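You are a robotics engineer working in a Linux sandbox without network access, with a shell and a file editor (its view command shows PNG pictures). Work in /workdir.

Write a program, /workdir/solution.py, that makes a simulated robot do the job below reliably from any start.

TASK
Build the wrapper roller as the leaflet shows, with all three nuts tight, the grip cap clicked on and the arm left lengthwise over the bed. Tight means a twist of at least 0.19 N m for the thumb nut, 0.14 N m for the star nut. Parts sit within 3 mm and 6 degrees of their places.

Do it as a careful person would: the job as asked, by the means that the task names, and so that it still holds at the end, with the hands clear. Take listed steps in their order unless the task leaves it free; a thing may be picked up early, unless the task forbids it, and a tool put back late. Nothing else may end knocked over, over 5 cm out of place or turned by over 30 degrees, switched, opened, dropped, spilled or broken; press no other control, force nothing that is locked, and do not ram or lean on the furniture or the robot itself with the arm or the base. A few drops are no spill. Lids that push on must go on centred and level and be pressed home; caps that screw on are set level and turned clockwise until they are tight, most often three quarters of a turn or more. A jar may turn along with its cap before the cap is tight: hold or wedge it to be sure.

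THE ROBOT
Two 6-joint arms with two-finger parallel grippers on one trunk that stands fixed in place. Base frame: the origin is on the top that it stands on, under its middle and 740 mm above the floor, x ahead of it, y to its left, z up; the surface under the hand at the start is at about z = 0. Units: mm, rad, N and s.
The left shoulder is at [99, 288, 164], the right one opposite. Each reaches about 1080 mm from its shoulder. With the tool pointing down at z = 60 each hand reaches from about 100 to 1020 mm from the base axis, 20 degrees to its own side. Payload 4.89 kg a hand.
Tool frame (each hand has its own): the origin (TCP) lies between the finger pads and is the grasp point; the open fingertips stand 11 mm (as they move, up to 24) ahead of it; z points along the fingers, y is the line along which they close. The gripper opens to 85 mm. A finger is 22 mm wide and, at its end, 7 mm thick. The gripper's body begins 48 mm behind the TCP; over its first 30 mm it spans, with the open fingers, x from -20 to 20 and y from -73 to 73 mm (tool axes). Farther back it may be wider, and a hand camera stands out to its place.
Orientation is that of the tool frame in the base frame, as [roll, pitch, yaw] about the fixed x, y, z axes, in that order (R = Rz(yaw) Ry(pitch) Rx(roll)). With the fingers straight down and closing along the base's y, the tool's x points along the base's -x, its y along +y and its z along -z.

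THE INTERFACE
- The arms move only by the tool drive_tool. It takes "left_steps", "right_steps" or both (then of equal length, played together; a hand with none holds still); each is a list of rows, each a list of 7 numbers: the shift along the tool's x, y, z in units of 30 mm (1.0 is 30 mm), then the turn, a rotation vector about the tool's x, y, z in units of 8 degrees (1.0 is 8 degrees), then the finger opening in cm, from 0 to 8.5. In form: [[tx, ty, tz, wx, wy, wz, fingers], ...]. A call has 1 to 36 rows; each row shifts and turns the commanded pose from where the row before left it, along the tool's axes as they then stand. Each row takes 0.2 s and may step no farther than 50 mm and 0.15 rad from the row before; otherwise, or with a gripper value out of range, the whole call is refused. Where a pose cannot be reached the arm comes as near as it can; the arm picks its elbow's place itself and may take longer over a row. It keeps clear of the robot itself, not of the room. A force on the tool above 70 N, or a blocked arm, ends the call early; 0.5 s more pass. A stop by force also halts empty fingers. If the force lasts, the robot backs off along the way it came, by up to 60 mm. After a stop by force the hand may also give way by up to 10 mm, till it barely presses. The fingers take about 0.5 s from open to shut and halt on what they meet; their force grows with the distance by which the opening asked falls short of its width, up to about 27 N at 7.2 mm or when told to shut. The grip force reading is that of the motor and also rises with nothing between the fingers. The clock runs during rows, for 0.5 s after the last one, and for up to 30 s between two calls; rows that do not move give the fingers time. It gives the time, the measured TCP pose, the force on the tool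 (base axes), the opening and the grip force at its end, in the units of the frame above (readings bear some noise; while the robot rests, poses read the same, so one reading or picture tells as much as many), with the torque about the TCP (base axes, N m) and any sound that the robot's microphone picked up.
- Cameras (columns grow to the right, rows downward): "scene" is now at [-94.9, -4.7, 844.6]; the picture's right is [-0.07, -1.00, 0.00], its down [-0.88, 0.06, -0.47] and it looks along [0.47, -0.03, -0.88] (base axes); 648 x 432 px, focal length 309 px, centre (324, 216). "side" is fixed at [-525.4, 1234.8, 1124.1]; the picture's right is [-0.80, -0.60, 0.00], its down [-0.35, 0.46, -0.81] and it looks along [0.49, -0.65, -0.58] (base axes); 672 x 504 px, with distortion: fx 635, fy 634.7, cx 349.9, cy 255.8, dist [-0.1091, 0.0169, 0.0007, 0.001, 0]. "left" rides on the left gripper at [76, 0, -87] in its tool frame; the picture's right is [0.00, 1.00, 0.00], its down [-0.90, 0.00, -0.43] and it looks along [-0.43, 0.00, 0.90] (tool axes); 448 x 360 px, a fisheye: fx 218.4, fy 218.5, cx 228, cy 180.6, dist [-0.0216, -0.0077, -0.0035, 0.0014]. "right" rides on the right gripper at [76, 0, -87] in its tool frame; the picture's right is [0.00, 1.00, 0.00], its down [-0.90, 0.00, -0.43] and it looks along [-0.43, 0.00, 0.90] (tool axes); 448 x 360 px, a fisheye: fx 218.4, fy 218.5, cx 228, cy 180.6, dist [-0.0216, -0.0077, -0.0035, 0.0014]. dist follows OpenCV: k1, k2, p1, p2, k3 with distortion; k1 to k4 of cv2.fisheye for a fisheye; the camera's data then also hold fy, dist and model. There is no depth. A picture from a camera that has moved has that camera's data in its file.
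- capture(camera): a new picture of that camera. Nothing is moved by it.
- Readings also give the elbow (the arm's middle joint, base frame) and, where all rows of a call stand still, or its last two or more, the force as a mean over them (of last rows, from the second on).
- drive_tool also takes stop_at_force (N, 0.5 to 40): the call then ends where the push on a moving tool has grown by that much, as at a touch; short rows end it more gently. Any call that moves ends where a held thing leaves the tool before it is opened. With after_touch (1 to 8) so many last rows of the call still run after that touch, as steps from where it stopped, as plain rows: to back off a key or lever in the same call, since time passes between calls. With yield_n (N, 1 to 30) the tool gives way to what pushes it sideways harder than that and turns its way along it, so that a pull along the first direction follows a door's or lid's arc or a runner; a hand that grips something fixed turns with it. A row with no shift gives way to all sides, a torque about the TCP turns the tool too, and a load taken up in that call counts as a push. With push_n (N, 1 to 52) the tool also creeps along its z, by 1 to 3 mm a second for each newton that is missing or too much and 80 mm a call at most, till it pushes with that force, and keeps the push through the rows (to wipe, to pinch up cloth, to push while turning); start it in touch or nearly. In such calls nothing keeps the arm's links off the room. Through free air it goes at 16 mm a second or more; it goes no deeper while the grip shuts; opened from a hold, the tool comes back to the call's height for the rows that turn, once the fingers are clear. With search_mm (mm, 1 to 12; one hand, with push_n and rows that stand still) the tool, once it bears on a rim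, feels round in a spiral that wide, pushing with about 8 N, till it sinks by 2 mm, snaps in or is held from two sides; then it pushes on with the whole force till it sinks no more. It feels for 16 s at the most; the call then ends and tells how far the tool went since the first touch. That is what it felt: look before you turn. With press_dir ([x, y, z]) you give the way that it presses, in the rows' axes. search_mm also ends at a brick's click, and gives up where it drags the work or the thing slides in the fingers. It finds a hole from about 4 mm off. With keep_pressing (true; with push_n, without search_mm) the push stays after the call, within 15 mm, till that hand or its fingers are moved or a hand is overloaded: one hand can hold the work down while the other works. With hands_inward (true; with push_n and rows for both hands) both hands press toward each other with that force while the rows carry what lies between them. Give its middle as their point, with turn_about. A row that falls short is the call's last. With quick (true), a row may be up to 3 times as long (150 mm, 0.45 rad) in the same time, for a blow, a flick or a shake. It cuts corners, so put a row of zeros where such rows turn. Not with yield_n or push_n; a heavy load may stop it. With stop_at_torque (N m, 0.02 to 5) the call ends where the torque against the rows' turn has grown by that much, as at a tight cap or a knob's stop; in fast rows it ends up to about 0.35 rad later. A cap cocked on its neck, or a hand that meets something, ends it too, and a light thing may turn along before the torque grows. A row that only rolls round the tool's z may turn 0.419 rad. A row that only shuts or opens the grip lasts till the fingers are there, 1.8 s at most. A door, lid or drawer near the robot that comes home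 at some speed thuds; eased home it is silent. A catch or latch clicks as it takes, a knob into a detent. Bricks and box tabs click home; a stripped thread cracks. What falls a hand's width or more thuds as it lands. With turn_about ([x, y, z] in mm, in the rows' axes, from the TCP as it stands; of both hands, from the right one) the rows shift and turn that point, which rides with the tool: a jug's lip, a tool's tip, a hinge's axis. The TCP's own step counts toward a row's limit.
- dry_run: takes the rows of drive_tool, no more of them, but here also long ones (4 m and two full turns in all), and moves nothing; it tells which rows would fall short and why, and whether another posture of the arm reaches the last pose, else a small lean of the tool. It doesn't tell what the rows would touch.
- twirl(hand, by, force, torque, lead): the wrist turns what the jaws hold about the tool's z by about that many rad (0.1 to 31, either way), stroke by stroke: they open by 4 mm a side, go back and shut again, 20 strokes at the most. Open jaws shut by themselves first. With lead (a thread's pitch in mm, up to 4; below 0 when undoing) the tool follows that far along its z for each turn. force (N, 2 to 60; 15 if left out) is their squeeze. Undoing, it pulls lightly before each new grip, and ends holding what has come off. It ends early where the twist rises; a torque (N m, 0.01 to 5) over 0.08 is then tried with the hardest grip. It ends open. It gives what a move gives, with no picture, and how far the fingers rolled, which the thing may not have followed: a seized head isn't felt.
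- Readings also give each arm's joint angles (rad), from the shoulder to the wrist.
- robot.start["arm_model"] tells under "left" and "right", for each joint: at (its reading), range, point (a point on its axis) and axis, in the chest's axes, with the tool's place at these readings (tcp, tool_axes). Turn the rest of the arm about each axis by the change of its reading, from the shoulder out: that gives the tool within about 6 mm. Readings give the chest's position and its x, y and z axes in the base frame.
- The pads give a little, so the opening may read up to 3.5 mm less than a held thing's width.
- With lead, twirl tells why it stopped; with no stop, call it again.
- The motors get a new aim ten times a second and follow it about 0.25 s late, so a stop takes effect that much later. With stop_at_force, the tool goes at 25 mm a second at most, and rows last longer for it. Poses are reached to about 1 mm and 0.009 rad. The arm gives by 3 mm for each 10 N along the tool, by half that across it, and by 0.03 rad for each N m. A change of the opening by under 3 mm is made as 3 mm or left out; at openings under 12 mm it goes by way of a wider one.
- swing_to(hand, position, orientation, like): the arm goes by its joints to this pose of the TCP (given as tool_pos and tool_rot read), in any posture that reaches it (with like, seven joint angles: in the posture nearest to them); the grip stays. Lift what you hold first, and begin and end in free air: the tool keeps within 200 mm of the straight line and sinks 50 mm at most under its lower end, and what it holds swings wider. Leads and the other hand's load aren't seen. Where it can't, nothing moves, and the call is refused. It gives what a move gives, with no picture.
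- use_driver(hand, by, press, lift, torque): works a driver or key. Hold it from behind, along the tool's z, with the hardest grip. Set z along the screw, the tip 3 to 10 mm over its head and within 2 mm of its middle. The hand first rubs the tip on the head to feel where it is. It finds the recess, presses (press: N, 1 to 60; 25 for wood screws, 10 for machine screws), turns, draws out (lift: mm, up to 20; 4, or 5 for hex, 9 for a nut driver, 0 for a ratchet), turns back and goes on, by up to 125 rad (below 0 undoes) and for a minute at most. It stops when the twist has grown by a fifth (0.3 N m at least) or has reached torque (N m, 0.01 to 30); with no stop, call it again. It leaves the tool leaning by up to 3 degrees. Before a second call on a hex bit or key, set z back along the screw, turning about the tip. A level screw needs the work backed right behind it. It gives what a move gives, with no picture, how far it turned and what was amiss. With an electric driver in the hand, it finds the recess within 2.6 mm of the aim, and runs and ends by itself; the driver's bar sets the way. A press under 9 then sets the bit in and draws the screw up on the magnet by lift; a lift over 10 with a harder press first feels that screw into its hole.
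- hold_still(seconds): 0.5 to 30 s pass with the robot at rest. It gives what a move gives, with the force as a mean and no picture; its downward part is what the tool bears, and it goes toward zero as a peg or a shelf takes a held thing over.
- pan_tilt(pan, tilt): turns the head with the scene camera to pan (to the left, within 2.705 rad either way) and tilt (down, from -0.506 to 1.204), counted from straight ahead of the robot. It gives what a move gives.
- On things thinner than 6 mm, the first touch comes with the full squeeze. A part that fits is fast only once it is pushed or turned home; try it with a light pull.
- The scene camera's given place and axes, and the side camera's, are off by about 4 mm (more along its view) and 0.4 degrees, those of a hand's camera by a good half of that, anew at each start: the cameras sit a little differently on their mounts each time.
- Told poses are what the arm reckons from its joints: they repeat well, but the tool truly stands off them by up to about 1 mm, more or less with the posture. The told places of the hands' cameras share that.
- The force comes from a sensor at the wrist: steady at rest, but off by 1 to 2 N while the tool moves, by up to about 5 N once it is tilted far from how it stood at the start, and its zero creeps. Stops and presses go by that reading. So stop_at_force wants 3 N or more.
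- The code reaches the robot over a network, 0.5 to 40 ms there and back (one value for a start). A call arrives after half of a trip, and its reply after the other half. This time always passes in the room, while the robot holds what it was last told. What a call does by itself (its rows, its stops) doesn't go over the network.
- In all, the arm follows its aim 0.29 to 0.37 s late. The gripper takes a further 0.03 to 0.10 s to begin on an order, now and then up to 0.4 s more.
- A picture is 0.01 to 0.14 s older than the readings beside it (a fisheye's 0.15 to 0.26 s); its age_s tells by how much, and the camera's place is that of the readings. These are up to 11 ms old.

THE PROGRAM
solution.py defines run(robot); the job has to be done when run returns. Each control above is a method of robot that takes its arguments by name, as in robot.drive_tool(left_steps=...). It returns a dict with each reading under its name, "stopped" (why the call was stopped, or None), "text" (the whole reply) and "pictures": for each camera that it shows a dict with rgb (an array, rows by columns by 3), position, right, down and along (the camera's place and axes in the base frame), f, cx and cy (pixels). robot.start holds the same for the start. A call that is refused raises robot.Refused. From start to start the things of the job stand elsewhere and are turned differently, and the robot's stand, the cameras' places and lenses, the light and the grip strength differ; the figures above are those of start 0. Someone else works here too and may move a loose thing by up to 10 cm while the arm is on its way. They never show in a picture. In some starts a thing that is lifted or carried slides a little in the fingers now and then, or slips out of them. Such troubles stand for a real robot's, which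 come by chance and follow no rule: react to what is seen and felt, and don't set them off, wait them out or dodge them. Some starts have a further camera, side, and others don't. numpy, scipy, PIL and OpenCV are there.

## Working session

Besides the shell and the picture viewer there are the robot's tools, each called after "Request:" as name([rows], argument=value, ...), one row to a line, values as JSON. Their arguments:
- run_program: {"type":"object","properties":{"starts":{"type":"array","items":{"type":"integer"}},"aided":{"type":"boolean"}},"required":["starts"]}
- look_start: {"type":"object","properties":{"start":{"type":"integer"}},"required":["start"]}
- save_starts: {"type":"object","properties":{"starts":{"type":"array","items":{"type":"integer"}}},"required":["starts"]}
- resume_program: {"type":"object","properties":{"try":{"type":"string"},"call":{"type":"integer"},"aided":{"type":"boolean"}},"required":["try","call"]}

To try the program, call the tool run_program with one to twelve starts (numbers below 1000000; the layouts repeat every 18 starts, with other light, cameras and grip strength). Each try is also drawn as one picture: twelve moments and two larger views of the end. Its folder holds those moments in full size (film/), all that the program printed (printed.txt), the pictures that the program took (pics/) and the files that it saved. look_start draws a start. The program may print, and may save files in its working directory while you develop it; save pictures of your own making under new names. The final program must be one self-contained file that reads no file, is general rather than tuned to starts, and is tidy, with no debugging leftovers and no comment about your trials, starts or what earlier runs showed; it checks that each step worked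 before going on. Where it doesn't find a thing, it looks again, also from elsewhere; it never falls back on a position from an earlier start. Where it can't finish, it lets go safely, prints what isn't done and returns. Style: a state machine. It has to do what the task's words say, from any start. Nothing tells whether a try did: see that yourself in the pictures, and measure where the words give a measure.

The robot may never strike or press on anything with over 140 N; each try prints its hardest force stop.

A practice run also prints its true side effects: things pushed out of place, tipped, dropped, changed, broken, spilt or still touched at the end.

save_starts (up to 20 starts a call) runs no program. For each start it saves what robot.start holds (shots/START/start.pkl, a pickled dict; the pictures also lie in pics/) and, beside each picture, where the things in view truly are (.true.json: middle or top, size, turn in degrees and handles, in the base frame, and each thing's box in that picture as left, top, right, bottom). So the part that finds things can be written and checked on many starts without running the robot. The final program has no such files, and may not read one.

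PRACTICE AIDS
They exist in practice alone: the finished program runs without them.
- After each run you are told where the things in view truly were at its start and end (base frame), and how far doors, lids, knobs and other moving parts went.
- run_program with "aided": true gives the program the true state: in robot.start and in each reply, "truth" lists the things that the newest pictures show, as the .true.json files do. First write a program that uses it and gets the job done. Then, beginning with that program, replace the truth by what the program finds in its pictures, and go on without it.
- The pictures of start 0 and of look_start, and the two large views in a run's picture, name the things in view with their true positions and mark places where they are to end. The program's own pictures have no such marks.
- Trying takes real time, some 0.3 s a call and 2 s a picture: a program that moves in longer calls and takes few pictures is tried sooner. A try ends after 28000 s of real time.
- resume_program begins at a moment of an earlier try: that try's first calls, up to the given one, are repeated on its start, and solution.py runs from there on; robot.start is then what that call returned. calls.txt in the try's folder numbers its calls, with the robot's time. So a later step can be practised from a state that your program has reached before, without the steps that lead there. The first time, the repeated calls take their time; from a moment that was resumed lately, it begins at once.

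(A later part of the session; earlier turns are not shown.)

```bash
cd /workdir && cat src/c_vision.py
```

```text
# ---------------------------------------------------------------------------------------------
# Pictures
# ---------------------------------------------------------------------------------------------

MOUNT = np.array([[0, -0.9026, -0.4305, 76], [1, 0, 0, 0], [0, -0.4305, 0.9026, -87], [0, 0, 0, 1]])
FULL_OPENING = 85.0
GLARE = 0.4                        # pixels by which a burnt-out patch grows over its true edge


def fingertip(opening):
    """How far the fingertips stand ahead of the TCP."""
    return float(np.interp(opening, [0, 14, 24, 32, 40, 50, 60, 70, 85],
                           [24.4, 24.3, 23.9, 23.4, 22.4, 20.9, 18.7, 16.1, 11.0]))


def gripper_outline(opening):
    """What the gripper may hide from its own camera, in the tool frame."""
    tip, gap = fingertip(opening), opening / 2
    solids = [Box((-38, 38), (-38, 38), (-140, -60)), Box((-20, 20), (-45, 45), (-70, -48))]
    for side in (-1, 1):
        solids += [Box((-12.5, 12.5), (side * (gap - 1), side * (gap + 10)), (tip - 40, tip + 1.5)),
                   Box((-21, 21), (side * (gap - 1), side * (gap + 33)), (-70, tip - 34))]
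    return Shape(*solids)


class View:
    """A picture of a hand's fisheye camera. `error` is how the camera sits off MOUNT."""

    def __init__(self, picture, tool, opening, error):
        self.picture, self.tool = picture, tool
        self.rgb = picture["rgb"].astype(np.float32)
        self.gripper = gripper_outline(opening).at(tool)
        self.hidden = Shape()
        self.focal = np.array([picture["f"], picture["fy"]])
        self.centre = np.array([picture["cx"], picture["cy"]])
        self.correct(error)

    def correct(self, error):
        self.pose = self.tool @ MOUNT @ error
        self.eye = self.pose[:3, 3]
        self.cache = {}

    def behind(self, shape):
        """The same view, in which a shape hides what lies behind it."""
        view = copy.copy(self)
        view.hidden = self.hidden + shape
        return view

    def project(self, points):
        local = (points - self.eye) @ self.pose[:3, :3]
        off = np.hypot(local[..., 0], local[..., 1]) + 1e-9
        angle = np.arctan2(off, local[..., 2])
        angle = angle * np.polyval(np.r_[self.picture["dist"][::-1], 1], angle * angle)
        return self.centre + self.focal * local[..., :2] * (angle / off)[..., None]

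    def slopes(self, points):
        """How pixels move as points move: n x 2 x 3."""
        here = self.project(points)
        return np.stack([(self.project(points + 0.1 * way) - here) / 0.1 for way in np.eye(3)], -1)

    def shows(self, points):
        pixels = self.project(points)
        inside = np.linalg.norm(pixels - self.centre, axis=1) < 212
        inside &= (pixels[:, 1] > 4) & (pixels[:, 1] < 330)
        return inside & ~(self.gripper + self.hidden).hides(points, self.eye)

    def sample(self, pixels, image=None, blend=cv2.INTER_LINEAR):
        pixels = pixels.astype(np.float32)
        return cv2.remap(self.rgb if image is None else image, pixels[..., 0], pixels[..., 1], blend)

    def edge_field(self):
        if "edges" not in self.cache:
            self.cache["edges"] = cv2.GaussianBlur(edge_field(self.rgb), (0, 0), 0.7)
        return self.cache["edges"]

    def busy(self, ignored):
        """Two layers: how thickly edges lie around each pixel, and whether the pixel counts at all."""
        edges = cv2.GaussianBlur(np.linalg.norm(self.edge_field(), axis=2), (0, 0), 2.5)
        counts = np.zeros(edges.shape, np.float32)
        cv2.circle(counts, self.centre.astype(int), 212, 1, -1)
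        for frame, solids in (self.gripper + ignored).groups:
            for solid in solids:
                corners = self.project(Shape(solid).at(frame).points(20))
                cv2.fillConvexPoly(counts, cv2.convexHull(corners.astype(np.int32)), 0)
        counts = cv2.erode(counts, np.ones((7, 7)))
        return np.dstack([np.clip((edges - 0.05) / 0.15, 0, 1) * counts, counts])

    def over_table(self, points):
        """The log of the colours at some points over the table's colour."""
        return np.log(self.sample(self.project(points)[None])[0] + 10) - table_plan(self)[3]

    def plan(self, grid):
        """The picture laid on a grid of points, and which of them it shows."""
        shown = self.shows(grid[::3, ::3].reshape(-1, 3)).reshape(grid[::3, ::3].shape[:2])
        shown = cv2.erode(shown.astype(np.uint8), np.ones((3, 3), np.uint8))
        shown = cv2.resize(shown, grid.shape[1::-1], interpolation=cv2.INTER_NEAREST)
        return self.sample(self.project(grid)), shown > 0


def edge_field(rgb):
    """Edge normals as doubled angles; the length tends to 1 on a clear edge."""
    smooth = cv2.GaussianBlur(rgb, (0, 0), 0.7)
    gx = cv2.Sobel(smooth, cv2.CV_32F, 1, 0, scale=1 / 8)
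    gy = cv2.Sobel(smooth, cv2.CV_32F, 0, 1, scale=1 / 8)
    xx, xy, yy = (gx * gx).sum(2), (gx * gy).sum(2), (gy * gy).sum(2)
    return np.dstack([xx - yy, 2 * xy]) / (xx + yy + 60)[..., None]


def level_grid(xs, ys, z):
    return np.stack(np.meshgrid(xs, ys, [z], indexing="ij"), -1)[:, :, 0].astype(float)


# ---------------------------------------------------------------------------------------------
# Laying a shape on pictures
# ---------------------------------------------------------------------------------------------

@dataclass
class Fit:
    pose: np.ndarray
    quality: float                 # the share of the outline that lies on an edge of the pictures
    seen: float = 0.0              # the share of the outline that the best picture shows
    length: float = 0.0            # how much outline the pictures show in all


def outline(view, shape, pose, region=None, density=1.0):
    """The edges of a shape that a view shows: points, directions, edge numbers, share shown."""
    placed = shape.at(pose)
    middle = pose[:3, 3] if region is None else region[0]
    step = 1.8 * np.linalg.norm(view.eye - middle) / view.focal[0] / density
    points, ways, numbers = placed.edges(view.eye, step)
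    keep = np.ones(len(points), bool)
    if region is not None:
        keep = np.linalg.norm(points[:, :2] - middle[:2], axis=1) < region[1]
    keep[keep] = ~placed.hides(points[keep], view.eye)
    facing = max(1, keep.sum())
    keep[keep] = view.shows(points[keep])
    return points[keep], ways[keep], numbers[keep], keep.sum() / facing


def across(slopes, ways):
    """Normals of edges in the picture, and how far each edge is from being seen end on."""
    along = np.einsum("nij,nj->ni", slopes, ways)
    length = np.linalg.norm(along, axis=1) + 1e-9
    broad = np.clip(2.5 * length / np.linalg.norm(slopes, axis=(1, 2)), 0, 1)
    return np.c_[along[:, 1], -along[:, 0]] / length[:, None], broad


def nearest_edges(view, pixels, normals, numbers, reach):
    """For each point, how far along its normal the picture's edge lies, and its contrast."""
    offsets = np.arange(-reach - 1, reach + 1.01, 0.25)
    strips = view.sample(pixels[:, None] + offsets[:, None] * normals[:, None], blend=cv2.INTER_CUBIC)
    slope = 4 * gaussian_filter1d(strips, 2.0, axis=1, order=1)
    joined = (numbers[1:] == numbers[:-1])[:, None, None]
    slope = (2 * slope + np.r_[np.where(joined, slope[1:], slope[:-1]), slope[-1:]]
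             + np.r_[slope[:1], np.where(joined, slope[:-1], slope[1:])]) / 4
    size = np.linalg.norm(slope, axis=2)
    peaks = np.zeros(size.shape, bool)
    peaks[:, 4:-4] = (size[:, 4:-4] >= size[:, 3:-5]) & (size[:, 4:-4] > size[:, 5:-3])
    best = np.clip((size * peaks * np.exp(-0.5 * (offsets / reach) ** 2)).argmax(1), 1, len(offsets) - 2)
    rows = np.arange(len(best))
    before, top, after = (size[rows, best + k] for k in (-1, 0, 1))
    between = np.clip(0.5 * (before - after) / (before - 2 * top + after - 1e-6), -1, 1)
    burnt = [np.clip((strips[rows, np.clip(best + k, 0, len(offsets) - 1)] - 240) / 12, 0, 1).mean(1) for k in (-7, 7)]
    return offsets[best] + 0.25 * between + GLARE * (burnt[1] - burnt[0]), top * peaks[rows, best]


def rough_fit(views, shape, guess, span, yaws=(0.0,), region=None, about=None):
    """The best of a grid of level shifts within `span` and of turns about the vertical."""
    about = guess[:3, 3] if about is None else about
    pixel = min(np.linalg.norm(view.eye - (region or [about])[0]) / view.focal[0] for view in views)
    steps = np.linspace(-span, span, 2 * min(int(span / pixel) + 1, 16) + 1)
    moves = np.stack(np.meshgrid(steps, steps), -1).reshape(-1, 2)
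    best = (-np.inf, guess)
    for yaw in yaws:
        pose = shift(*about) @ turn(z=yaw) @ shift(*-about) @ guess
        total, count = np.zeros(len(moves)), 8.0
        for view in views:
            points, ways, _, _ = outline(view, shape, pose, region, density=0.6)
            if len(points) < 5:
                continue
            slopes = view.slopes(points)
            normals, broad = across(slopes, ways)
            doubled = np.c_[normals[:, 0] ** 2 - normals[:, 1] ** 2, 2 * normals[:, 0] * normals[:, 1]]
            pixels = view.project(points) + np.einsum("nij,mj->mni", slopes[:, :, :2], moves)
            total += np.einsum("mnk,nk->m", view.sample(pixels, view.edge_field()), doubled * broad[:, None])
            count += broad.sum()
        if total.max() / count > best[0]:
            best = (total.max() / count, shift(*moves[total.argmax()]) @ pose)
    return best[1], best[0]


def twist_columns(gradient, points, frame):
    """How residuals change as the points shift along and turn about the axes of a frame."""
    local = gradient @ frame[:3, :3]
    return np.c_[local, np.cross(apply(inverse(frame), points), local)]


def twist(six):
    return shift(*six[:3]) @ turn(*six[3:])


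def fine_fit(views, shape, guess, doubt, frame=None, region=None, mount=None, reaches=(3, 2, 1.5, 1.2)):
    """Refines a pose by least squares. `doubt` bounds the three shifts and three turns, along the
    axes of `frame`. With `mount`, the error of the views' camera, that is refined and given too."""
    frame = guess if frame is None else frame
    doubt = np.r_[doubt, [3, 3, 3, 0.01, 0.01, 0.01] if mount is not None else []]
    prior = 1 / np.maximum(doubt, 1e-6) ** 2
    moved, pose = np.zeros(len(doubt)), guess
    for reach in reaches:
        rows, misses, weights, contrasts, seen = [], [], [], [], 0.0
        for view in views:
            points, ways, numbers, share = outline(view, shape, pose, region)
            if len(points) < 5:
                continue
            seen = max(seen, share)
            slopes = view.slopes(points)
            normals, broad = across(slopes, ways)
            miss, contrast = nearest_edges(view, view.project(points), normals, numbers, reach)
            gradient = np.einsum("ni,nij->nj", normals, slopes)
            columns = [twist_columns(gradient, points, frame @ shift(*moved[:3]))]
            if mount is not None:
                columns.append(-twist_columns(gradient, points, view.pose))
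            rows.append(np.hstack(columns))
            misses.append(miss)
            contrasts.append(contrast)
            weights.append(broad)
        if not rows:
            return Fit(guess, 0.0) if mount is None else (Fit(guess, 0.0), mount)
        rows, misses, contrasts, broad = map(np.concatenate, (rows, misses, contrasts, weights))
        change = np.zeros(len(doubt))
        for _ in range(10):
            rest = misses - rows @ change
            weight = broad * np.clip((contrasts - 4) / 16, 0, 1) / (1 + (rest / (0.1 + 0.2 * reach)) ** 2)
            change = np.linalg.solve(rows.T @ (rows * weight[:, None]) + np.diag(prior),
                                     rows.T @ (weight * misses) - prior * moved)
        moved += change
        pose = frame @ twist(moved[:6]) @ inverse(frame) @ guess
        if mount is not None:
            for view in views:
                view.correct(mount @ twist(moved[6:]))
    on_edge = np.clip((contrasts - 3) / 6, 0, 1) * np.exp(-0.5 * (rest / 0.6) ** 2)
    fit = Fit(pose, float((on_edge * broad).sum() / (broad.sum() + 4)), float(seen), broad.sum())
    return fit if mount is None else (fit, mount @ twist(moved[6:]))


# ---------------------------------------------------------------------------------------------
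# Finding things
# ---------------------------------------------------------------------------------------------

PLAN_STEP = 1.5


def colour_masks(ratio):
    """Sorts pixels by their colour; `ratio` is the log of a pixel over the table's colour."""
    light = ratio.mean(-1)
    warm, gold = ratio[..., 0] - ratio[..., 1], ratio[..., 1] - ratio[..., 2]
    plain = np.hypot(warm, gold) < 0.16
    return {"red": (warm > 0.33) & (gold < 0.35 * warm),
            "brown": (warm > 0.15) & (gold > 0.08) & (gold > 0.3 * warm) & (gold < 1.7 * warm),
            "yellow": (gold > 0.1) & (warm > -0.1) & (gold > 1.3 * warm),
            "green": (warm < -0.2) & (gold > 0.05),
            "blue": (warm < -0.15) & (gold < -0.2),
            "dark": (light < -0.2) & plain,
            "bright": (light > 0.17) & plain,
            "grey": np.hypot(warm, gold) < 0.22,
            "table": (light > -0.45) & (light < 0.3) & plain}


def table_plan(view):
    """The table as the view shows it: a grid of points, which of them show, and their colour
    over that of the bare table around them."""
    if "plan" not in view.cache:
        span = min(0.95 * view.eye[2] + 40, 400)
        ahead = view.eye[:2] + 0.5 * view.eye[2] * view.pose[:2, 2]
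        steps = np.arange(-span, span, PLAN_STEP)
        grid = level_grid(ahead[0] + steps, ahead[1] + steps, 10.0)
        image, shown = view.plan(grid)
        logs = np.log(cv2.GaussianBlur(image, (0, 0), 0.7) + 10)
        table = table_colour(logs[shown][::7])
        ratio = logs - table
        bare = shown & (np.ptp(ratio, axis=2) < 0.08) & (abs(ratio.mean(2)) < 0.4)
        light = np.clip(np.where(bare, ratio.mean(2), 0) * 200 + 128, 0, 255).astype(np.uint8)
        around = cv2.resize(cv2.medianBlur(light[::3, ::3].copy(), 19), light.shape[::-1])
        view.cache["plan"] = grid, shown, ratio - ((around - 128.0) / 200)[..., None], table
    return view.cache["plan"]


def table_colour(logs):
    """The most common of the dull, rather dark colours."""
    dull = logs[(np.ptp(logs, axis=1) < 0.3) & (logs.mean(1) < math.log(205))]
    if len(dull) < 20:
        return np.median(logs, 0)
    counts, bins = np.histogram(dull.mean(1), 40, (3, 5.6))
    light = bins[gaussian_filter1d(counts.astype(float), 1.5).argmax()]
    return np.median(dull[abs(dull.mean(1) - light) < 0.25], 0)


def blobs(view, colour):
    """Patches of a colour on the table: middle, heading, length and width of each."""
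    if colour not in view.cache:
        grid, shown, ratio, _ = table_plan(view)
        masks = colour_masks(ratio)
        found = []
        dark, bright = masks["dark"], masks["bright"]
        for mask in (dark, bright, dark | bright) if colour == "grey" else (masks[colour],):
            mask = cv2.morphologyEx((mask & shown).astype(np.uint8), cv2.MORPH_CLOSE, np.ones((3, 3), np.uint8))
            for contour in cv2.findContours(mask, cv2.RETR_EXTERNAL, cv2.CHAIN_APPROX_SIMPLE)[0]:
                if cv2.contourArea(contour) * PLAN_STEP ** 2 < 90:
                    continue
                corners = grid[contour[:, 0, 1], contour[:, 0, 0], :2].astype(np.float32)
                middle, (length, width), angle = cv2.minAreaRect(corners)
                if width > length:
                    length, width, angle = width, length, angle + 90
                found.append((np.r_[middle, 10.0], angle * DEG, length, width))
        view.cache[colour] = found
    return view.cache[colour]


def guesses(view, kind, rest):
    """Poses, with turns to try, at which patches in a view could be a part that lies in `rest`."""
    hull = apply(rest, kind.hull)
    size, middle = np.ptp(hull, axis=0), apply(rest, kind.middle())
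    longest, shortest = max(size[:2]), min(size[:2])
    level = min(middle[2], 40.0)
    for point, heading, length, width in blobs(view, kind.colour):
        slant = np.hypot(*(point - view.eye)[:2]) / view.eye[2]
        smear = size[2] * slant * 1.3 + 14
        if not (0.6 * longest < length < 1.25 * longest + smear and 0.3 * shortest < width < 1.25 * shortest + smear):
            continue
        point = view.eye + (point - view.eye) * (view.eye[2] - level) / (view.eye[2] - point[2])
        if kind.fold == 0 and abs(rest[2, 2]) > 0.9:
            headings, yaws = [0.0], [0.0]
        elif longest > 50:
            heading -= 90 * DEG * (size[1] > size[0])
            headings = [heading] if kind.fold == 2 else [heading, heading + math.pi]
            yaws = np.arange(-3, 4) * 4 / longest
        else:
            fold = kind.fold if abs(rest[2, 2]) > 0.9 else 1
            headings, yaws = [0.0], np.arange(0, 360 / fold, 10) * DEG
        for yaw in headings:
            yield place(*point[:2], yaw=yaw) @ shift(-middle[0], -middle[1]) @ rest, yaws, 7 + longest / 10


def colour_share(view, kind, pose):
    """How much of what the view shows of a part at this pose has the part's colour."""
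    low, high = kind.hull.min(0), kind.hull.max(0)
    inner = low + (high - low) * np.random.default_rng(0).random((600, 3))
    inner = apply(pose, inner[kind.shape.distance(inner) < -1.2])
    inner = inner[view.shows(inner)]
    return float(colour_masks(view.over_table(inner))[kind.colour].mean()) if len(inner) else 0.0


def bare_share(view, kind, pose):
    """How much of the ground right around a part at this pose looks like the bare table."""
    hull = apply(pose, kind.hull)
    out = (hull - hull.mean(0)) * [1, 1, 0]
    around = hull * [1, 1, 0] + 14 * out / (np.linalg.norm(out, axis=1, keepdims=True) + 1e-6)
    around = around[view.shows(around) & ~kind.shape.at(pose).hides(around, view.eye)]
    return float(colour_masks(view.over_table(around))["table"].mean()) if len(around) else 0.0


@dataclass(eq=False)
class Part:
    kind: Kind
    pose: np.ndarray
    score: float = 1.0             # how sure it is that this is such a part

    def middle(self):
        return apply(self.pose, self.kind.middle())

    def shape(self):
        return self.kind.shape.at(self.pose)

    def near(self, other):
        """Whether the two take up the same room."""
        return min(self.shape().distance(other.middle()[None])[0], other.shape().distance(self.middle()[None])[0],
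                   np.linalg.norm(self.middle() - other.middle()) - 12) < 8


def refit(view, part, span, yaws=(0.0,)):
    """Finds a part that rests on its support within `span` of where it is thought to be."""
    pose, score = rough_fit([view], part.kind.shape, part.pose, span, yaws, about=part.middle())
    if score < 0.2:
        return Part(part.kind, pose, 0.0)
    fit = fine_fit([view], part.kind.shape, pose, [3, 3, 0.02, 0, 0, 0.1], shift(*apply(pose, part.kind.middle())))
    colour = colour_share(view, part.kind, fit.pose)
    return Part(part.kind, fit.pose, fit.quality * (0.4 + 0.6 * colour) * min(1.0, 0.5 + fit.seen))


def sightings(view, kind, rests, wanted):
    """What one view shows that could be parts of a kind; there may be several for one thing."""
    found = []
    for rest in rests:
        for guess, yaws, span in guesses(view, kind, rest):
            if wanted(Part(kind, guess)):
                found.append(refit(view, Part(kind, guess), span, yaws))
                found[-1].score *= 0.65 + 0.35 * min(1.0, 1.5 * bare_share(view, kind, found[-1].pose))
    return [part for part in found if part.score > 0.22]


def distinct(parts):
    """The best of each group of parts that take up the same room, the best first."""
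    kept = []
    for part in sorted(parts, key=lambda part: -part.score):
        if not any(part.near(other) for other in kept):
            kept.append(part)
    return kept


def find_parts(views, kind, rests, wanted):
    """What could be parts of a kind, the best first. It counts for a part if two views show it."""
    seen = [part for view in views for part in distinct(sightings(view, kind, rests, wanted))]
    found = []
    for part in distinct(seen):
        scores = sorted(other.score for other in seen if np.linalg.norm(other.middle() - part.middle()) < 10)
        second = scores[-2] if len(scores) > 1 else 0.3
        found.append(Part(kind, part.pose, 0.7 * part.score + 0.3 * second))
    return sorted(found, key=lambda part: -part.score)


def pinpoint(views, parts):
    """Refines sightings of one part in all views at once, free to tilt. Returns the one that
    explains the most edges, or None."""
    best = (0.0, None)
    for part in parts:
        kind = part.kind
        pose, _ = rough_fit(views, kind.shape, part.pose, 4, about=part.middle())
        fit = fine_fit(views, kind.shape, pose, [3, 3, 2, 0.1, 0.1, 0.1], shift(*apply(pose, kind.middle())))
        score = fit.quality * (0.4 + 0.6 * max(colour_share(view, kind, fit.pose) for view in views))
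        if score > 0.33 and (score - 0.25) * fit.length > best[0]:
            best = ((score - 0.25) * fit.length, Part(kind, fit.pose))
    return best[1]


def find_plate(views):
    """The middle and heading of the bed's plate: the rectangle that all views agree on."""
    step = 2.5
    grid = level_grid(np.arange(0, 800, step), np.arange(-700, 700, step), BED_TOP)
    total, count = np.zeros(grid.shape[:2] + (2,), np.float32), np.full(grid.shape[:2], 0.7, np.float32)
    for view in views:
        image, shown = view.plan(grid)
        shown &= np.linalg.norm(grid[..., :2] - view.eye[:2], axis=2) < 1.1 * view.eye[2]
        total += edge_field(image) * shown[..., None]
        count += shown
    edges = cv2.GaussianBlur(total / count[..., None], (0, 0), 1.0)
    rim = Box((-BED_LENGTH / 2, BED_LENGTH / 2), (-BED_WIDTH / 2, BED_WIDTH / 2), (0, 0))
    points, ways, _ = Shape(rim).edges(np.zeros(3), step)
    points, ways = points[ways[:, 2] == 0], ways[ways[:, 2] == 0]
    weights = np.where(ways[:, 0] == 0, 2.0, 1.0)
    half, best = int(BED_LENGTH / step * 0.56), (-np.inf, None)
    for yaw in np.arange(0, 180, 1.5) * DEG:
        cells = tuple((np.round(apply(turn(z=yaw), points)[:, :2] / step).astype(int) + half).T)
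        doubled = 2 * (np.arctan2(ways[:, 1], ways[:, 0]) + yaw)
        score = 0
        for layer, value in enumerate((np.cos(doubled), -np.sin(doubled))):
            kernel = np.zeros((2 * half + 1,) * 2, np.float32)
            np.add.at(kernel, cells, value * weights / weights.sum())
            score = score + cv2.filter2D(edges[..., layer], -1, kernel, borderType=cv2.BORDER_CONSTANT)
        if score.max() > best[0]:
            best = (score.max(), place(*grid[np.unravel_index(score.argmax(), score.shape)][:2], yaw=yaw))
    return best[1], best[0]


def find_bed(views, before):
    """The bed's pose. Unless it is known from before, the end that has the pivot stud is told by trying both."""
    plate, score = find_plate(views)
    ends = []
    for yaw in (0, math.pi):
        pose = plate @ turn(z=yaw) @ shift(PIVOT_INSET - BED_LENGTH / 2)
        pose = fine_fit(views, PLATE, pose, [4, 4, 0.1, 0, 0, 0.03], reaches=(4, 3, 2)).pose
        near = sorted(views, key=lambda view: apart(view.pose, pose))[:6]
        stud = np.mean(sorted(rough_fit([view], PIVOT, pose, 5)[1] for view in near)[-3:])
        ends.append((stud if before is None else pose[:3, 0] @ before[:3, 0], pose))
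    (other, _), (stud, pose) = sorted(ends, key=lambda end: end[0])
    if score < 0.35 or stud < other + 0.1:
        raise Setback("the bed was not found")
    return pose


def find_leaflet(views, bed):
    """Where the leaflet stands: the pose at which its sheet is busy with print, and its surroundings are not."""
    upright = LEAFLET.groups[0][0]
    sheet = apply(upright, [(0, y, z) for y in np.linspace(-203, 203, 11) for z in (6, 40, 80, 130)])
    around = apply(upright, [(0, y, z) for y in (-230, 230) for z in (10, 40, 70, 100)])
    around = np.vstack([around, [(-20, y, 0) for y in np.linspace(-190, 190, 9)]])
    signs = np.r_[np.full(len(sheet), 1 / len(sheet)), np.full(len(around), -0.5 / len(around))]
    places = level_grid(np.arange(300, 800, 10), np.arange(-500, 500, 10), 0).reshape(-1, 1, 3)
    layers = [view.busy(PLATE.at(bed)) for view in views]
    best = (0.4, None)
    for yaw in np.arange(-12, 13, 4) * DEG:
        points = places + apply(turn(z=yaw), np.vstack([sheet, around]))
        busy, counts = sum(view.sample(view.project(points), layer) for view, layer in zip(views, layers)).T
        scores = signs @ (busy / (counts + 0.3))
        if scores.max() > best[0]:
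            best = (scores.max(), place(*places[scores.argmax(), 0], yaw=yaw))
    if best[1] is None:
        raise Setback("the leaflet was not found")
    near = sorted(views, key=lambda view: apart(view.pose, best[1]))[:6]
    return rough_fit(near, LEAFLET, shift(15) @ best[1], 32, np.arange(-7, 8) * DEG)[0]


def find_mount(views, arm, fork):
    """How a camera sits off its told place, and the swing arm's pose, from views of a fork from all round."""
    for view in views:
        view.correct(np.eye(4))
    seen = [refit(view, arm, 12, np.arange(-3, 4) * DEG).pose for view in views]
    rows = np.vstack([np.c_[np.eye(2), -view.pose[:2, :3]] for view in views] + [np.eye(5)[2:] / 4])
    places = np.r_[np.concatenate([apply(pose, (fork, 0, 0))[:2] for pose in seen]), 0, 0, 0]
    solved = np.linalg.lstsq(rows, places, rcond=None)[0]
    mount = shift(*solved[2:])
    pose = place(*solved[:2], arm.pose[2, 3], yaw_of(sum(seen))) @ shift(-fork)
    for view in views:
        view.correct(mount)
    fit, mount = fine_fit(views, ARM.shape, pose, [3, 3, 1, 0.01, 0.01, 0.03], mount=mount,
                          region=(apply(pose, (fork, 0, 0)), 120.0), reaches=(4, 3, 2, 1.5, 1.2, 1.2))
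    if fit.quality < 0.45:
        raise Setback("the swing arm did not show well enough to calibrate a camera")
    return mount, fit.pose
```

```bash
cd /workdir && cat src/d_motion.py
```

```text
# ---------------------------------------------------------------------------------------------
# The arms
# ---------------------------------------------------------------------------------------------

DOWN = np.diag([-1.0, 1.0, -1.0, 1.0])      # fingers down, closing along y, camera toward -x
UPPER_ARM, FOREARM, WRIST_LINK, WRIST_OFFSET, TOOL_LENGTH = 425.0, 392.0, 100.0, 134.0, 242.0
WRIST_RANGE, PAD = 172 * DEG, 11.0
STIFFNESS = 3.2                             # N for each mm that the arm gives along the tool
SENSOR_LEVER = 0.11                         # m from the force sensor to the TCP
MOST_ROWS, ROW_SHIFT, ROW_TURN, ROW_ROLL = 36, 42.0, 0.135, 0.4


def rod(start, end, radius, margin=0.0):
    """Balls (x, y, z, radius) that fill a rod."""
    count = int(np.linalg.norm(np.subtract(end, start)) / radius) + 2
    return np.c_[np.linspace(start, end, count), np.full(count, radius + margin)]


def moved_balls(pose, balls):
    return np.c_[apply(pose, balls[:, :3]), balls[:, 3]]


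@functools.lru_cache(maxsize=None)
def gripper_balls(opening):
    """The gripper with its camera in the tool frame, with the gap that each piece should keep."""
    tip, gap, swing = fingertip(opening), opening / 2, 0.8 * (1 - opening / FULL_OPENING) - 0.13
    knuckle = np.array([0, 30.6 + 31.8 * math.cos(swing), 31.8 * math.sin(swing) - 83.5])
    rods = [rod((0, -22, -69), (0, 22, -69), 21, 2), rod((0, 0, -108), (0, 0, -150), 39, 5),
            rod((45, 0, -102), (78, 0, -96), 27, 5)]
    for x, y in itertools.product((-1, 1), repeat=2):
        mirror, elbow = np.array([x, y, 1]), np.array([7, gap + 25, tip - 51])
        pieces = [rod((7, gap + 3.8, tip - 4), (7, gap + 3.8, tip - 36), 3.8),
                  [(PAD, gap, tip, 0), (PAD, gap + 7.5, tip, 0)],
                  rod((6, gap + 7, tip - 32), elbow, 6.5, 1.5), rod(elbow, knuckle + [7, 0, 0], 6.5, 2),
                  rod((14, 13, -77), (14, gap + 8, tip - 44.5), 6, 1.5)]
        rods.append(np.vstack(pieces) * np.r_[mirror, 1])
    return np.vstack(rods)


def line(start, goal):
    """The straight way between two poses, as a function from 0..1 to poses."""
    way, about = goal[:3, 3] - start[:3, 3], rotation_of(inverse(start) @ goal)
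    return lambda t: shift(*t * way) @ start @ turn(*t * about)


def backed(pose, height):
    """The tool drawn back along its own axis until it has risen by `height`, unless it leans very far."""
    return pose @ shift(z=height / min(pose[2, 2], -0.7))


def righted(pose):
    """The tool turned about the TCP to point straight down."""
    return place(*pose[:3, 3], math.atan2(-pose[1, 0] - pose[0, 1], pose[1, 1] - pose[0, 0])) @ DOWN


def rows_needed(leg):
    poses = [leg(t) for t in np.linspace(0, 1, 9)]
    steps = [inverse(a) @ b for a, b in zip(poses, poses[1:])]
    return 8 * max(max(np.linalg.norm(step[:3, 3]) / ROW_SHIFT, np.linalg.norm(rotation_of(step)) / ROW_TURN)
                   for step in steps)


def eased(leg, speed=1.0):
    """Poses along a leg, one for each row, that start and end gently."""
    needed = rows_needed(leg)
    for count in itertools.count(1):
        ramp = np.minimum(np.arange(count), np.arange(count)[::-1])
        sizes = np.minimum(speed, 0.18 + 0.3 * ramp)
        if sizes.sum() >= needed:
            return [leg(t) for t in np.cumsum(sizes) / sizes.sum()]


def rows_between(poses, opening):
    steps = [inverse(a) @ b for a, b in zip(poses, poses[1:])]
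    return [np.r_[step[:3, 3] / 30, rotation_of(step) / (8 * DEG), opening / 10].tolist() for step in steps]


class Hand:
    """One arm with its gripper and camera."""

    def __init__(self, robot, side):
        self.robot, self.side = robot, side
        self.outward = 1 if side == "left" else -1
        self.shoulder = np.add(robot.start["chest position"], robot.start["arm_model"][side]["point"][0])
        self.mount = np.eye(4)                 # how the camera sits off its told place
        self.opening = FULL_OPENING            # as asked; `width` is as read
        self.heard = False                     # whether something has snapped home
        self.read(robot.start)

    def read(self, reply):
        self.pose = shift(*reply[f"{self.side}_tool_pos"])
        self.pose[:3, :3] = Rotation.from_euler("xyz", reply[f"{self.side}_tool_rot"]).as_matrix()
        self.heard |= any(word in str(reply.get("heard")) for word in ("snap", "click"))
        self.width = reply[f"{self.side}_gripper_width"]
        force = np.array(reply[f"{self.side}_ft_force"])
        self.force = np.array(reply.get(f"{self.side}_mean force", force))
        self.torque = reply[f"{self.side}_torque"] + np.cross(SENSOR_LEVER * self.pose[:3, 2], force - self.force)
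        return reply

    # Where the arm can be

    def posture(self, pose):
        """The arm's heading, the wrist's reach along it, and the wrist's three turns."""
        x, y, _ = apply(pose, (0, 0, -TOOL_LENGTH)) - self.shoulder
        reach = math.sqrt(max(x * x + y * y - WRIST_OFFSET ** 2, 0.0))
        heading = wrap(math.atan2(y, x) + self.outward * math.atan2(WRIST_OFFSET, reach))
        wrist = turn(z=-heading) @ pose @ DOWN
        return (heading, reach, math.atan2(wrist[0, 2], wrist[2, 2]), -math.asin(np.clip(wrist[1, 2], -1, 1)),
                math.atan2(wrist[1, 0], wrist[1, 1]))

    def fold(self, pose):
        """The wrist and the joint at the forearm's end, from the shoulder and along the arm's heading."""
        _, reach, pitch, _, _ = self.posture(pose)
        wrist = np.array([reach, -self.outward * WRIST_OFFSET, pose[2, 3] - TOOL_LENGTH * pose[2, 2] - self.shoulder[2]])
        return wrist, wrist - WRIST_LINK * np.array([math.cos(pitch), 0, -math.sin(pitch)])

    def cramp(self, pose):
        """How near the arm is to the ends of its travel: 0 at ease, 1 at the most."""
        span = math.hypot(*self.fold(pose)[1][::2])
        return max(0.0, (210 - span) / 85, (abs(self.posture(pose)[4]) - WRIST_RANGE) / (30 * DEG) + 1)

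    def links(self, pose):
        """Balls around the links next to the shoulder and next to the wrist; None if out of reach."""
        (heading, reach, _, _, roll), (wrist, joint) = self.posture(pose), self.fold(pose)
        span = math.hypot(joint[0], joint[2])
        if reach < 95 or not 125 < span < UPPER_ARM + FOREARM - 25 or abs(roll) > WRIST_RANGE or abs(heading) > 2.9:
            return None
        rise = math.atan2(joint[2], joint[0]) + math.acos(
            (UPPER_ARM ** 2 + span ** 2 - FOREARM ** 2) / (2 * UPPER_ARM * span))
        elbow, aside = UPPER_ARM * np.array([math.cos(rise), 0, math.sin(rise)]), wrist * [0, 1, 0]
        frame = place(*self.shoulder, heading)
        inner = [rod((0, 0, -150), (0, 0, 0), 62), rod((0, 0, 0), aside, 58), rod(aside, aside + elbow, 45)]
        outer = [rod(elbow, joint - aside, 45, 15), rod(joint - aside, joint, 48, 15), rod(joint, wrist, 48, 15),
                 rod(wrist, apply(inverse(frame) @ pose, (0, 0, -170)), 45, 10)]
        return moved_balls(frame, np.vstack(inner)), moved_balls(frame, np.vstack(outer))

    def body(self, pose):
        """The room that the whole arm takes up."""
        gripper = moved_balls(pose, rod((0, 0, -40), (0, 0, -130), 85))
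        return Shape(Balls(np.vstack([gripper, *(self.links(pose) or ())])))

    def rest(self, heading):
        """A pose high up and out of the other arm's way."""
        out = shift(380, -self.outward * WRIST_OFFSET, 350)
        return place(*self.shoulder[:2], yaw=self.outward * heading) @ out @ DOWN

    def gaps(self, poses, opening, room, load=None):
        """For each pose the gaps between the pieces of the arm, or of its load, and everything else."""
        tool = gripper_balls(round(opening))
        if load is not None:
            tool = np.vstack([tool, np.c_[load, np.zeros(len(load))]])
        balls, own = [], []
        for pose in poses:
            links = self.links(pose)
            if links is None:
                balls.append(np.zeros((1, 4)))
                own.append(np.array([-1e3]))
                continue
            inner, outer = links
            ends = moved_balls(pose, tool)
            balls.append(np.vstack([ends, outer]))
            to_inner = Balls(inner).distance(ends[:, :3]) - ends[:, 3]
            own.append(np.r_[to_inner, np.full(len(outer), np.inf)])
        joined = np.vstack(balls)
        gaps = np.minimum(room.distance(joined[:, :3]) - joined[:, 3], np.concatenate(own))
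        return np.split(gaps, np.cumsum([len(some) for some in balls])[:-1])

    def arc(self, start, goal, bend):
        """The way round the shoulder between two poses, drawn in by `bend`; a load stays level."""
        a, b = np.array(self.posture(start)), np.array(self.posture(goal))
        spin = b[0] + b[4] - a[0] - a[4]
        rest = rotation_of(inverse(turn(z=spin) @ start) @ goal)
        chord = (a[1] + b[1]) / 2 * (1 - math.cos((b[0] - a[0]) / 2))

        def at(t):
            heading, reach = (a + t * (b - a))[:2]
            reach = max(reach - 4 * t * (1 - t) * (0 if bend is None else chord + bend), min(a[1], b[1], 220))
            pose = turn(z=t * spin) @ start @ turn(*t * rest)
            wrist = apply(place(*self.shoulder, heading), (reach, -self.outward * WRIST_OFFSET, 0))
            pose[:2, 3] = wrist[:2] + TOOL_LENGTH * pose[:2, 2]
            pose[2, 3] += t * (goal[2, 3] - start[2, 3])
            return pose
        return at

    def routes(self, start, goal, opening, room, load=None):
        """Clear ways between two poses, the lowest first: up from the one, over, and down to the other."""
        tool = gripper_balls(round(opening))[:, :3] if load is None else load

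        def least_gap(leg, first=0):
            ts = np.linspace(0, 1, int(2 * rows_needed(leg)) + 3)[first:]
            return min(gaps.min() for gaps in self.gaps([leg(t) for t in ts], opening, room, load))

        def way_up(pose, height):
            rise = max(0.0, height - apply(pose, tool)[:, 2].min())
            choices = [raised(pose, rise), backed(pose, rise)] + [raised(righted(pose), rise)] * (load is None)
            tops = [min(gaps.min(), 14.0) for gaps in self.gaps(choices, opening, room, load)]
            for number in np.argsort(np.negative(tops), kind="stable"):
                if number < 2 or least_gap(line(pose, choices[number]), 1) > -3:
                    return choices[number], tops[number]

        for height in (40,) * (load is not None) + (60,) * bool(apart(start, goal) < 30) + (90, 140, 200, 290):
            ends, gaps = zip(way_up(start, height), way_up(goal, height))
            wanted = min(gaps) - 2
            for bend in (0, None, 90) * bool(wanted > (11 if height == 40 else -12)):
                leg = self.arc(*ends, bend)
                if least_gap(leg) > wanted:
                    yield [line(start, ends[0]), leg, line(ends[1], goal)]

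    def can_follow(self, legs):
        """Asks the robot whether the arm can go along these legs from where it stands."""
        counts = np.array([rows_needed(leg) for leg in legs]) + 0.01
        counts = np.ceil(counts * min(0.5, (MOST_ROWS - len(legs)) / counts.sum())).astype(int)
        poses = [leg(t) for leg, count in zip(legs, counts) for t in np.linspace(0, 1, count + 1)[1:]]
        try:
            reply = self.robot.dry_run(**{f"{self.side}_steps": rows_between([self.pose] + poses, self.opening)})
        except self.robot.Refused:
            return False
        return "every row is in reach" in reply["text"]

    # Moves

    def drive(self, poses, settle=2, **options):
        """Takes the tool through poses, a row for each. Returns the last reply."""
        poses = [self.pose] + poses
        rows = rows_between(poses + poses[-1:] * settle, self.opening)
        for first in range(0, len(rows), MOST_ROWS):
            reply = self.read(self.robot.drive_tool(**{f"{self.side}_steps": rows[first:first + MOST_ROWS]}, **options))
            if "left the tool" in str(reply["stopped"]):
                raise Setback(f"something has slipped out of the {self.side} hand")
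            if reply["stopped"]:
                break
        return reply

    def follow(self, legs, speed=1.0):
        poses = [pose for leg in legs if rows_needed(leg) > 0.02 for pose in eased(leg, speed)]
        if poses:
            reply = self.drive(poses)
            if reply["stopped"] or np.linalg.norm(poses[-1][:3, 3] - self.pose[:3, 3]) > 8:
                raise Setback(f"the {self.side} arm did not get there ({reply['stopped']})")

    def move(self, goal, speed=1.0):
        self.follow([line(self.pose, goal)], speed)

    def try_travel(self, goal, room, load=None, tries=2):
        """Goes to a pose if the arm can get there, gently if it carries something. Returns whether it did."""
        routes = self.routes(self.pose, goal, max(self.opening, self.width), room, load)
        for legs in itertools.islice(routes, tries):
            if self.can_follow(legs):
                self.follow(legs, 1.0 if load is None else 0.6)
                return True
        return False

    def travel(self, goal, room, load=None):
        if not self.try_travel(goal, room, load, 15):
            raise Setback(f"the {self.side} arm has no clear way")

    def draw_back(self, heights, room):
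        """Draws the tool back along its axis by the first of these heights for which there is room, if any."""
        poses = [backed(self.pose, height) for height in heights]
        now, *then = [gaps.min() for gaps in self.gaps([self.pose] + poses, self.opening, room)]
        for pose, gap in zip(poses, then):
            if gap > min(now - 3, 0) and self.can_follow([line(self.pose, pose)]):
                return self.move(pose, 0.5)

    def feel(self, way, force, step=2.0, lead_in=()):
        """Shifts the tool in short steps. Returns whether it stopped at a touch. It does not turn
        the tool, because the wrist follows small turns poorly and the tool would stray."""
        start = lead_in[-1] if lead_in else np.zeros(3)
        ways = np.linspace(start, way, max(1, round(np.linalg.norm(way - start) / step)) + 1)[1:]
        poses = [shift(*part) @ self.pose for part in (*lead_in, *ways)]
        return bool(self.drive(poses, 3, stop_at_force=force)["stopped"])

    def lower(self, way, force, rise=0.0):
        """Rises if told to, makes the level part of a shift, and feels its way straight down."""
        over = np.r_[way[:2], rise]
        return self.feel(way, force, lead_in=[over * (0, 0, 1)] * bool(rise) + [over] * 2)

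    def screw(self, angle, pitch, torque, step):
        """Turns the tool clockwise down a thread. Returns the angle turned, and whether the twist stopped it."""
        start, roll = self.pose, self.posture(self.pose)[4]
        turns = np.linspace(0, angle, math.ceil(angle / step) + 1)[1:]
        reply = self.drive([start @ shift(z=pitch * a / (2 * math.pi)) @ turn(z=a) for a in turns], 3,
                           stop_at_torque=torque)
        return roll - self.posture(self.pose)[4], bool(reply["stopped"])

    def regrip(self, opening, back, point):
        """Opens, rolls back by an angle, brings the TCP to a point and shuts again."""
        count = math.ceil(abs(back) / ROW_ROLL)
        rows = [[0] * 6 + [opening / 10]] + [[0] * 5 + [-back / count / (8 * DEG), opening / 10] for _ in range(count)]
        self.opening = opening
        self.read(self.robot.drive_tool(**{f"{self.side}_steps": rows + rows[:1] * 2}))
        there = shift(*point - self.pose[:3, 3]) @ self.pose
        rows = rows_between([self.pose, there, there], opening) + [[0] * 7] * 4
        self.opening = 0.0
        self.read(self.robot.drive_tool(**{f"{self.side}_steps": rows}))

    def set_fingers(self, opening):
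        self.opening = min(opening, FULL_OPENING)
        self.drive([], settle=3)

    def look(self):
        return View(self.robot.capture(camera=self.side)["pictures"][self.side], self.pose, self.width, self.mount)
```

```bash
cd /workdir && cat src/e_plan.py
```

```text
# ---------------------------------------------------------------------------------------------
# The leaflet's steps, and how each part is held
# ---------------------------------------------------------------------------------------------

@dataclass(eq=False)
class Step:
    name: str
    kind: Kind
    on_arm: bool                   # whether `seat` is in the swing arm's frame or in the bed's
    seat: np.ndarray
    entry: float                   # the height over its seat at which the part meets what guides it
    leeway: float = 5.5            # a touch at most this high over the seat is taken for the seat
    torque: float = 0.0            # N m, at which a nut counts as tight
    pitch: float = 0.0
    push: float = 0.0              # N at the most, for a push fit
    releases: tuple = ((0, 0),)    # tilts about the part's x, each with the gap it leaves over the seat
    aside: bool = False            # whether the part is only put down, to be taken anew


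def leaflet_steps():
    def on_bed(name, kind, z, **more):
        return Step(name, KINDS[kind], False, shift(z=z), PIVOT_TOP - z, **more)

    def on_arm(name, kind, x, y, z, top, **more):
        return Step(name, KINDS[kind], True, shift(x, y, z), top - z, **more)

    forks = list(zip(("inner", "outer"), FORKS))
    return [on_bed("lower pivot collar", "collar", BED_TOP),
            on_bed("swing arm", "swing arm", BED_TOP + 8),
            on_bed("upper pivot collar", "collar", BED_TOP + 8 + HUB_TOP),
            on_bed("star nut", "star nut", PIVOT_SHOULDER + 0.3, torque=0.14, pitch=1.25),
            *[on_arm(f"{end} bearing block", "bearing block", x, 0, POCKET_FLOOR, FORK_TOP, leeway=1.8)
              for end, x in forks],
            on_arm("wiper", "wiper", MIDDLE, BAR_Y, BAR_TOP, WIPER_PIN_TOP),
            on_arm("drum", "drum", MIDDLE, 0, POCKET_FLOOR + 9.1, FORK_TOP + 4.5,
                   releases=((52, 8.5), (35, 18), (20, 24.5), (0, 35))),
            *[on_arm(f"{end} cover", "cover", x, 0, FORK_TOP, STUD_TOP) for end, x in forks],
            *[on_arm(f"{end} thumb nut", "thumb nut", x, PIN_Y, FORK_TOP + 10, STUD_TOP, torque=0.19, pitch=1.0)
              for end, x in forks],
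            on_arm("handle collar", "collar", POST, 0, HANDLE_FOOT, POST_TOP),
            on_arm("grip", "grip", POST, 0, HANDLE_FOOT + 8, POST_TOP),
            on_arm("grip cap", "cap", POST, 0, POST_SHOULDER + 1, POST_TOP, push=52)]


@dataclass
class Hold:
    """The pads close along the part's y, turned by `across`, and may lean about that line."""
    width: float
    floor: float                   # how far down the part the pads reach
    leans: tuple = (0, 15, -15, 25, -25, 35, -35)
    spot: tuple = (0, 0)
    across: float = 0.0

    def corner(self, lean):
        """Where the pads' lowest corner lies: toward the side of the lean, and above the part's origin."""
        return PAD * max(0.0, 1 - abs(lean) / (40 * DEG)), self.floor

    def tool(self, lean):
        """The tool's pose in the part's frame."""
        side, (aside, height) = math.copysign(1, lean), self.corner(lean)
        return (place(*self.spot, height, self.across) @ shift(side * aside) @ turn(y=lean) @ DOWN
                @ shift(side * PAD, 0, -fingertip(self.width)))


class PocketHold(Hold):
    """For a bearing block: a corner of the pads dips between the posts of the fork."""

    def corner(self, lean):
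        return 11.7 * math.cos(2 * lean), self.floor - 11.7 * abs(math.sin(2 * lean))


HOLDS = {"collar": Hold(32, 1.8),
         "swing arm": Hold(13.6, 2.5, (0,), (167, BAR_Y)),
         "star nut": Hold(31.5, 5),
         "bearing block": PocketHold(14, 27.8, (32, 40, -32), across=90 * DEG),
         "wiper": Hold(14, 8),
         "drum": Hold(38.6, -6, (0,)),
         "cover": Hold(64, 1.8),
         "thumb nut": Hold(26.5, 5),
         "grip": Hold(32, 48),
         "cap": Hold(24, 3.5)}
STROKE, PLAY = 120 * DEG, 0.6      # of the wrist on a nut; of a part on its stud
SPARE = 15.0                       # how much wider than a part the fingers stand on their way down
LOOK_BACK, HOVER = 60.0, 32.0      # how far the hand stays back to look at a part, and at its seat


def lying(pose):
    """The one of a part's axes that points up the most."""
    axis = abs(pose[2, :3]).argmax()
    return tuple(int(np.sign(pose[2, axis])) * (number == axis) for number in range(3))


def next_up(kind, up):
    """What points up after a quarter turn that brings a tumbled part nearer to upright."""
    return UP if up != OVER and np.ptp(kind.hull, axis=0) @ abs(np.cross(up, UP)) < 70 else SIDE


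def turning_grasp(kind, up, lean, side):
    """The width between the pads and the tool's pose in the frame of a tumbled part. The tool
    leans from `up` toward what will be up next, so it is clear of the table both times."""
    up, new = np.array(up), np.array(next_up(kind, up))
    across, middle = side * np.cross(up, new), kind.middle()
    low_now, low_then = (max((kind.hull @ way).min() + 1.8, middle @ way - 14) for way in (up, new))
    tip = (low_now + PAD * math.sin(lean)) * up + (low_then + PAD * math.cos(lean)) * new + middle * abs(across)
    width, along = np.ptp(kind.hull @ across), -math.cos(lean) * up - math.sin(lean) * new
    tool = shift(*tip - fingertip(width) * along)
    tool[:3, :3] = np.c_[np.cross(across, along), across, along]
    return width, tool


def grasps(part, step):
    """The ways to take a part for a step: a cost, the width between the pads, and the tool's pose."""
    up, hold = lying(part.pose), HOLDS[part.kind.name]
    if up == UP:
        return [(abs(lean - 2), hold.width, hold.tool(lean * DEG)) for lean in ((0,) if step.torque else hold.leans)]
    leans = (60, 45, 30) if up == OVER else (30, 45, 60)
    return [(4 * number, *turning_grasp(part.kind, up, lean * DEG, side))
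            for number, lean in enumerate(leans) for side in (1, -1)]


def alike_poses(part):
    """The poses at which a part would look and lie as it does."""
    kind, up = part.kind, lying(part.pose)
    flips = [np.eye(4)] + [kind.spun(math.pi, 0, 0)] * (kind.flips and up != UP)
    poses = [part.pose @ flip @ like for flip in flips for like in kind.likenesses()]
    return [pose for pose in poses if pose[2, :3] @ up > part.pose[2, :3] @ up - 0.02]


# ---------------------------------------------------------------------------------------------
# What is known of the bench
# ---------------------------------------------------------------------------------------------

TABLE = Shape(Box((-2e3, 2e3), (-2e3, 2e3), (-100, 0)))
MAST = Shape(Cylinder(50, (0, 90)), Box((-100, 60), (-45, 45), (80, 120)), Cylinder(25, (0, 900)))


class Bench:
    def __init__(self):
        self.bed = self.arm = self.leaflet = None      # poses; `arm` once it is on the pivot
        self.loose = []                                # parts on the table
        self.fitted = []                               # steps that are done
        self.stands = {}                               # the shapes of those that parts were taken from
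        self.idle = Shape()                            # the arm that waits

    def all_loose(self, kind):
        return [part for part in self.loose if part.kind is kind]

    def base(self, step):
        return self.arm if step.on_arm else self.bed

    def seat(self, step):
        return self.arm if step.kind is ARM and step in self.fitted else self.base(step) @ step.seat

    def fitted_parts(self, skip=None):
        return sum((step.kind.shape.at(self.seat(step)) for step in self.fitted if step.kind is not skip), Shape())

    def fixtures(self):
        if self.bed is None:
            return MAST
        fixed = MAST + LEAFLET.at(self.leaflet) + (PLATE + PIVOT).at(self.bed)
        return sum(self.stands.values(), fixed + self.fitted_parts())

    def things(self, without=None):
        return sum((part.shape() for part in self.loose if part is not without), self.fixtures())

    def room(self, without=None, idle=None):
        """All that the working arm has to keep clear of."""
        return TABLE + self.things(without) + (self.idle if idle is None else idle)

    def free_spot(self, part, up, hands):
        """A pose for a part, with one of its axes up, on a free spot of the table that is easy to reach."""
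        spots = level_grid(np.arange(230, 480, 15), np.arange(-480, 481, 15), 15).reshape(-1, 3)
        free = np.minimum(self.things(part).distance(spots) - np.ptp(part.kind.hull, axis=0)[:2].max() / 2, 75)
        reach = np.minimum(cdist(spots[:, :2], [hand.shoulder[:2] for hand in hands]).min(1), 330)
        spot = spots[(free + 0.5 * reach - 0.05 * np.linalg.norm(spots - part.middle(), axis=1)).argmax()]
        rest = part.kind.rest(up)
        return shift(*(spot - apply(rest, part.kind.middle()))[:2]) @ rest

    def unknown(self, part):
        """Whether something sighted rests on the table or on the bed, where no known thing is."""
        middle, foot = part.middle(), apply(part.pose, part.kind.hull)[:, 2].min()
        outside = PLATE.at(self.bed).distance(np.array([[*middle[:2], BED_TOP / 2]]))[0]
        borne = outside < 15 if foot > BED_TOP - 1 and not part.kind.stand else outside > -4
        return (borne and self.fixtures().distance(middle[None])[0] > 2
                and not any(part.near(other) for other in self.loose))

    def aside(self, part, pose):
        """A step that only puts a part down."""
        return Step(part.kind.name, part.kind, False, inverse(self.bed) @ pose, 0.0, aside=True)

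    def move_bed(self, bed):
        if self.arm is not None:
            self.arm = bed @ inverse(self.bed) @ self.arm
        self.bed = bed

    def find_swing(self, views):
        """Finds the bed and the swing arm on it anew. Returns the angle between them."""
        views = [view.behind(self.fitted_parts(skip=ARM)) for view in views]
        plate = fine_fit([view.behind(ARM.shape.at(self.arm)) for view in views], PLATE, self.bed, [3, 3, 0.1, 0, 0, 0.02])
        pose, _ = rough_fit(views, ARM.shape, raised(plate.pose, self.arm[2, 3]), 3, np.arange(-30, 31) * 0.6 * DEG)
        arm = fine_fit(views, ARM.shape, pose, [2, 2, 0.002, 0, 0, 0.02])
        if min(plate.quality, arm.quality) < 0.3:
            raise Setback("the swing arm was not seen on the bed")
        self.bed, self.arm = plate.pose, arm.pose
        return yaw_of(inverse(self.bed) @ self.arm)

    def locate(self, view, step):
        """Corrects the pose of what a step's part goes on. Returns whether the picture shows it."""
        view = view.behind(self.fitted_parts(skip=ARM if step.on_arm else None))
        region = (self.seat(step)[:3, 3], 100.0)
        if step.on_arm:
            shape, span, swings = ARM.shape, 4, np.arange(-9, 10) * 0.8 * DEG
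        else:
            shape, span, swings = PLATE + PIVOT, 10, np.arange(-2, 3) * DEG
        pose, _ = rough_fit([view], shape, self.base(step), span, swings, region, self.base(step)[:3, 3])
        frame = pose @ step.seat
        fit = fine_fit([view], shape, pose, [3, 3, 0.002, 0, 0, 0.02], frame, (frame[:3, 3], 100.0))
        if fit.quality > 0.35:
            self.arm, self.bed = (fit.pose, self.bed) if step.on_arm else (self.arm, fit.pose)
        return fit.quality > 0.35


# ---------------------------------------------------------------------------------------------
# Choosing a hand and a grasp
# ---------------------------------------------------------------------------------------------

def ranked(hand, options, opening, room):
    """Of the options at whose tool poses the arm is clear of the room, the roomiest, and the
    roomiest that is turned well away from it. An option is a pose to give back and a list of tool poses."""
    count = len(options[0][1])
    gaps = hand.gaps([pose for _, poses in options for pose in poses], opening, room)
    costs = []
    for number, (_, poses) in enumerate(options):
        mine = np.concatenate(gaps[number * count:(number + 1) * count])
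        if mine.min() > 0 and max(map(hand.cramp, poses)) < 0.7:
            roll = max(abs(hand.posture(pose)[4]) for pose in poses)
            costs.append((np.exp(-mine / 15).mean() + 0.01 * roll ** 2, number))
    best = [options[number][0] for _, number in sorted(costs)]
    return best[:1] + [pose for pose in best if np.linalg.norm(rotation_of(inverse(best[0]) @ pose)) > 1][:1]


def pick_options(hand, part, grasp, opening, room):
    """Those of a part's alike poses at which a hand can take it with this grasp."""
    options = [(pose, [backed(pose @ grasp, back) for back in (2.5, LOOK_BACK / 2, LOOK_BACK)])
               for pose in alike_poses(part)]
    return ranked(hand, options, opening, room)


def place_options(hand, step, seat, release, grasp, opening, room):
    """The goals at which a hand with this grasp can bring a step's part to its seat."""
    tilt, gap = release
    if step.aside:
        goals = [step.kind.spun(*yaw * DEG * seat[2, :3]) for yaw in range(0, 360, 20)]
    else:
        goals = [shift(z=gap) @ turn(x=tilt * DEG) @ like for like in step.kind.likenesses()]
    options = []
    for goal in goals:
        tool = seat @ goal @ grasp
        poses = [raised(tool, 0.5), raised(tool, max(0.5, (step.entry - gap) / 2)), hover_pose(tool, step.entry - gap)]
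        if step.torque:
            poses += [raised(tool, 0.5) @ turn(z=share * STROKE) for share in np.arange(1, 7) / 6]
        options.append((goal, poses))
    return ranked(hand, options, opening, room)


def hover_pose(tool, entry):
    return backed(raised(tool, max(entry, 0.0)), HOVER)


def next_tap(missed):
    """The likeliest place of a hole, given the places at which a part has met its rim."""
    spots = level_grid(*[np.arange(-4, 4.01, 0.1)] * 2, 0)[..., :2]
    odds = (1 + (spots ** 2).sum(2)) ** -2
    for spot in missed:
        odds *= 1 - 0.9 * np.exp(-(np.linalg.norm(spots - spot, axis=2) / PLAY) ** 4)
    return spots[np.unravel_index(cv2.GaussianBlur(odds, (0, 0), 3).argmax(), odds.shape)]


def load_points(kind, grasp):
    return apply(inverse(grasp), kind.hull[::len(kind.hull) // 150 + 1])
```

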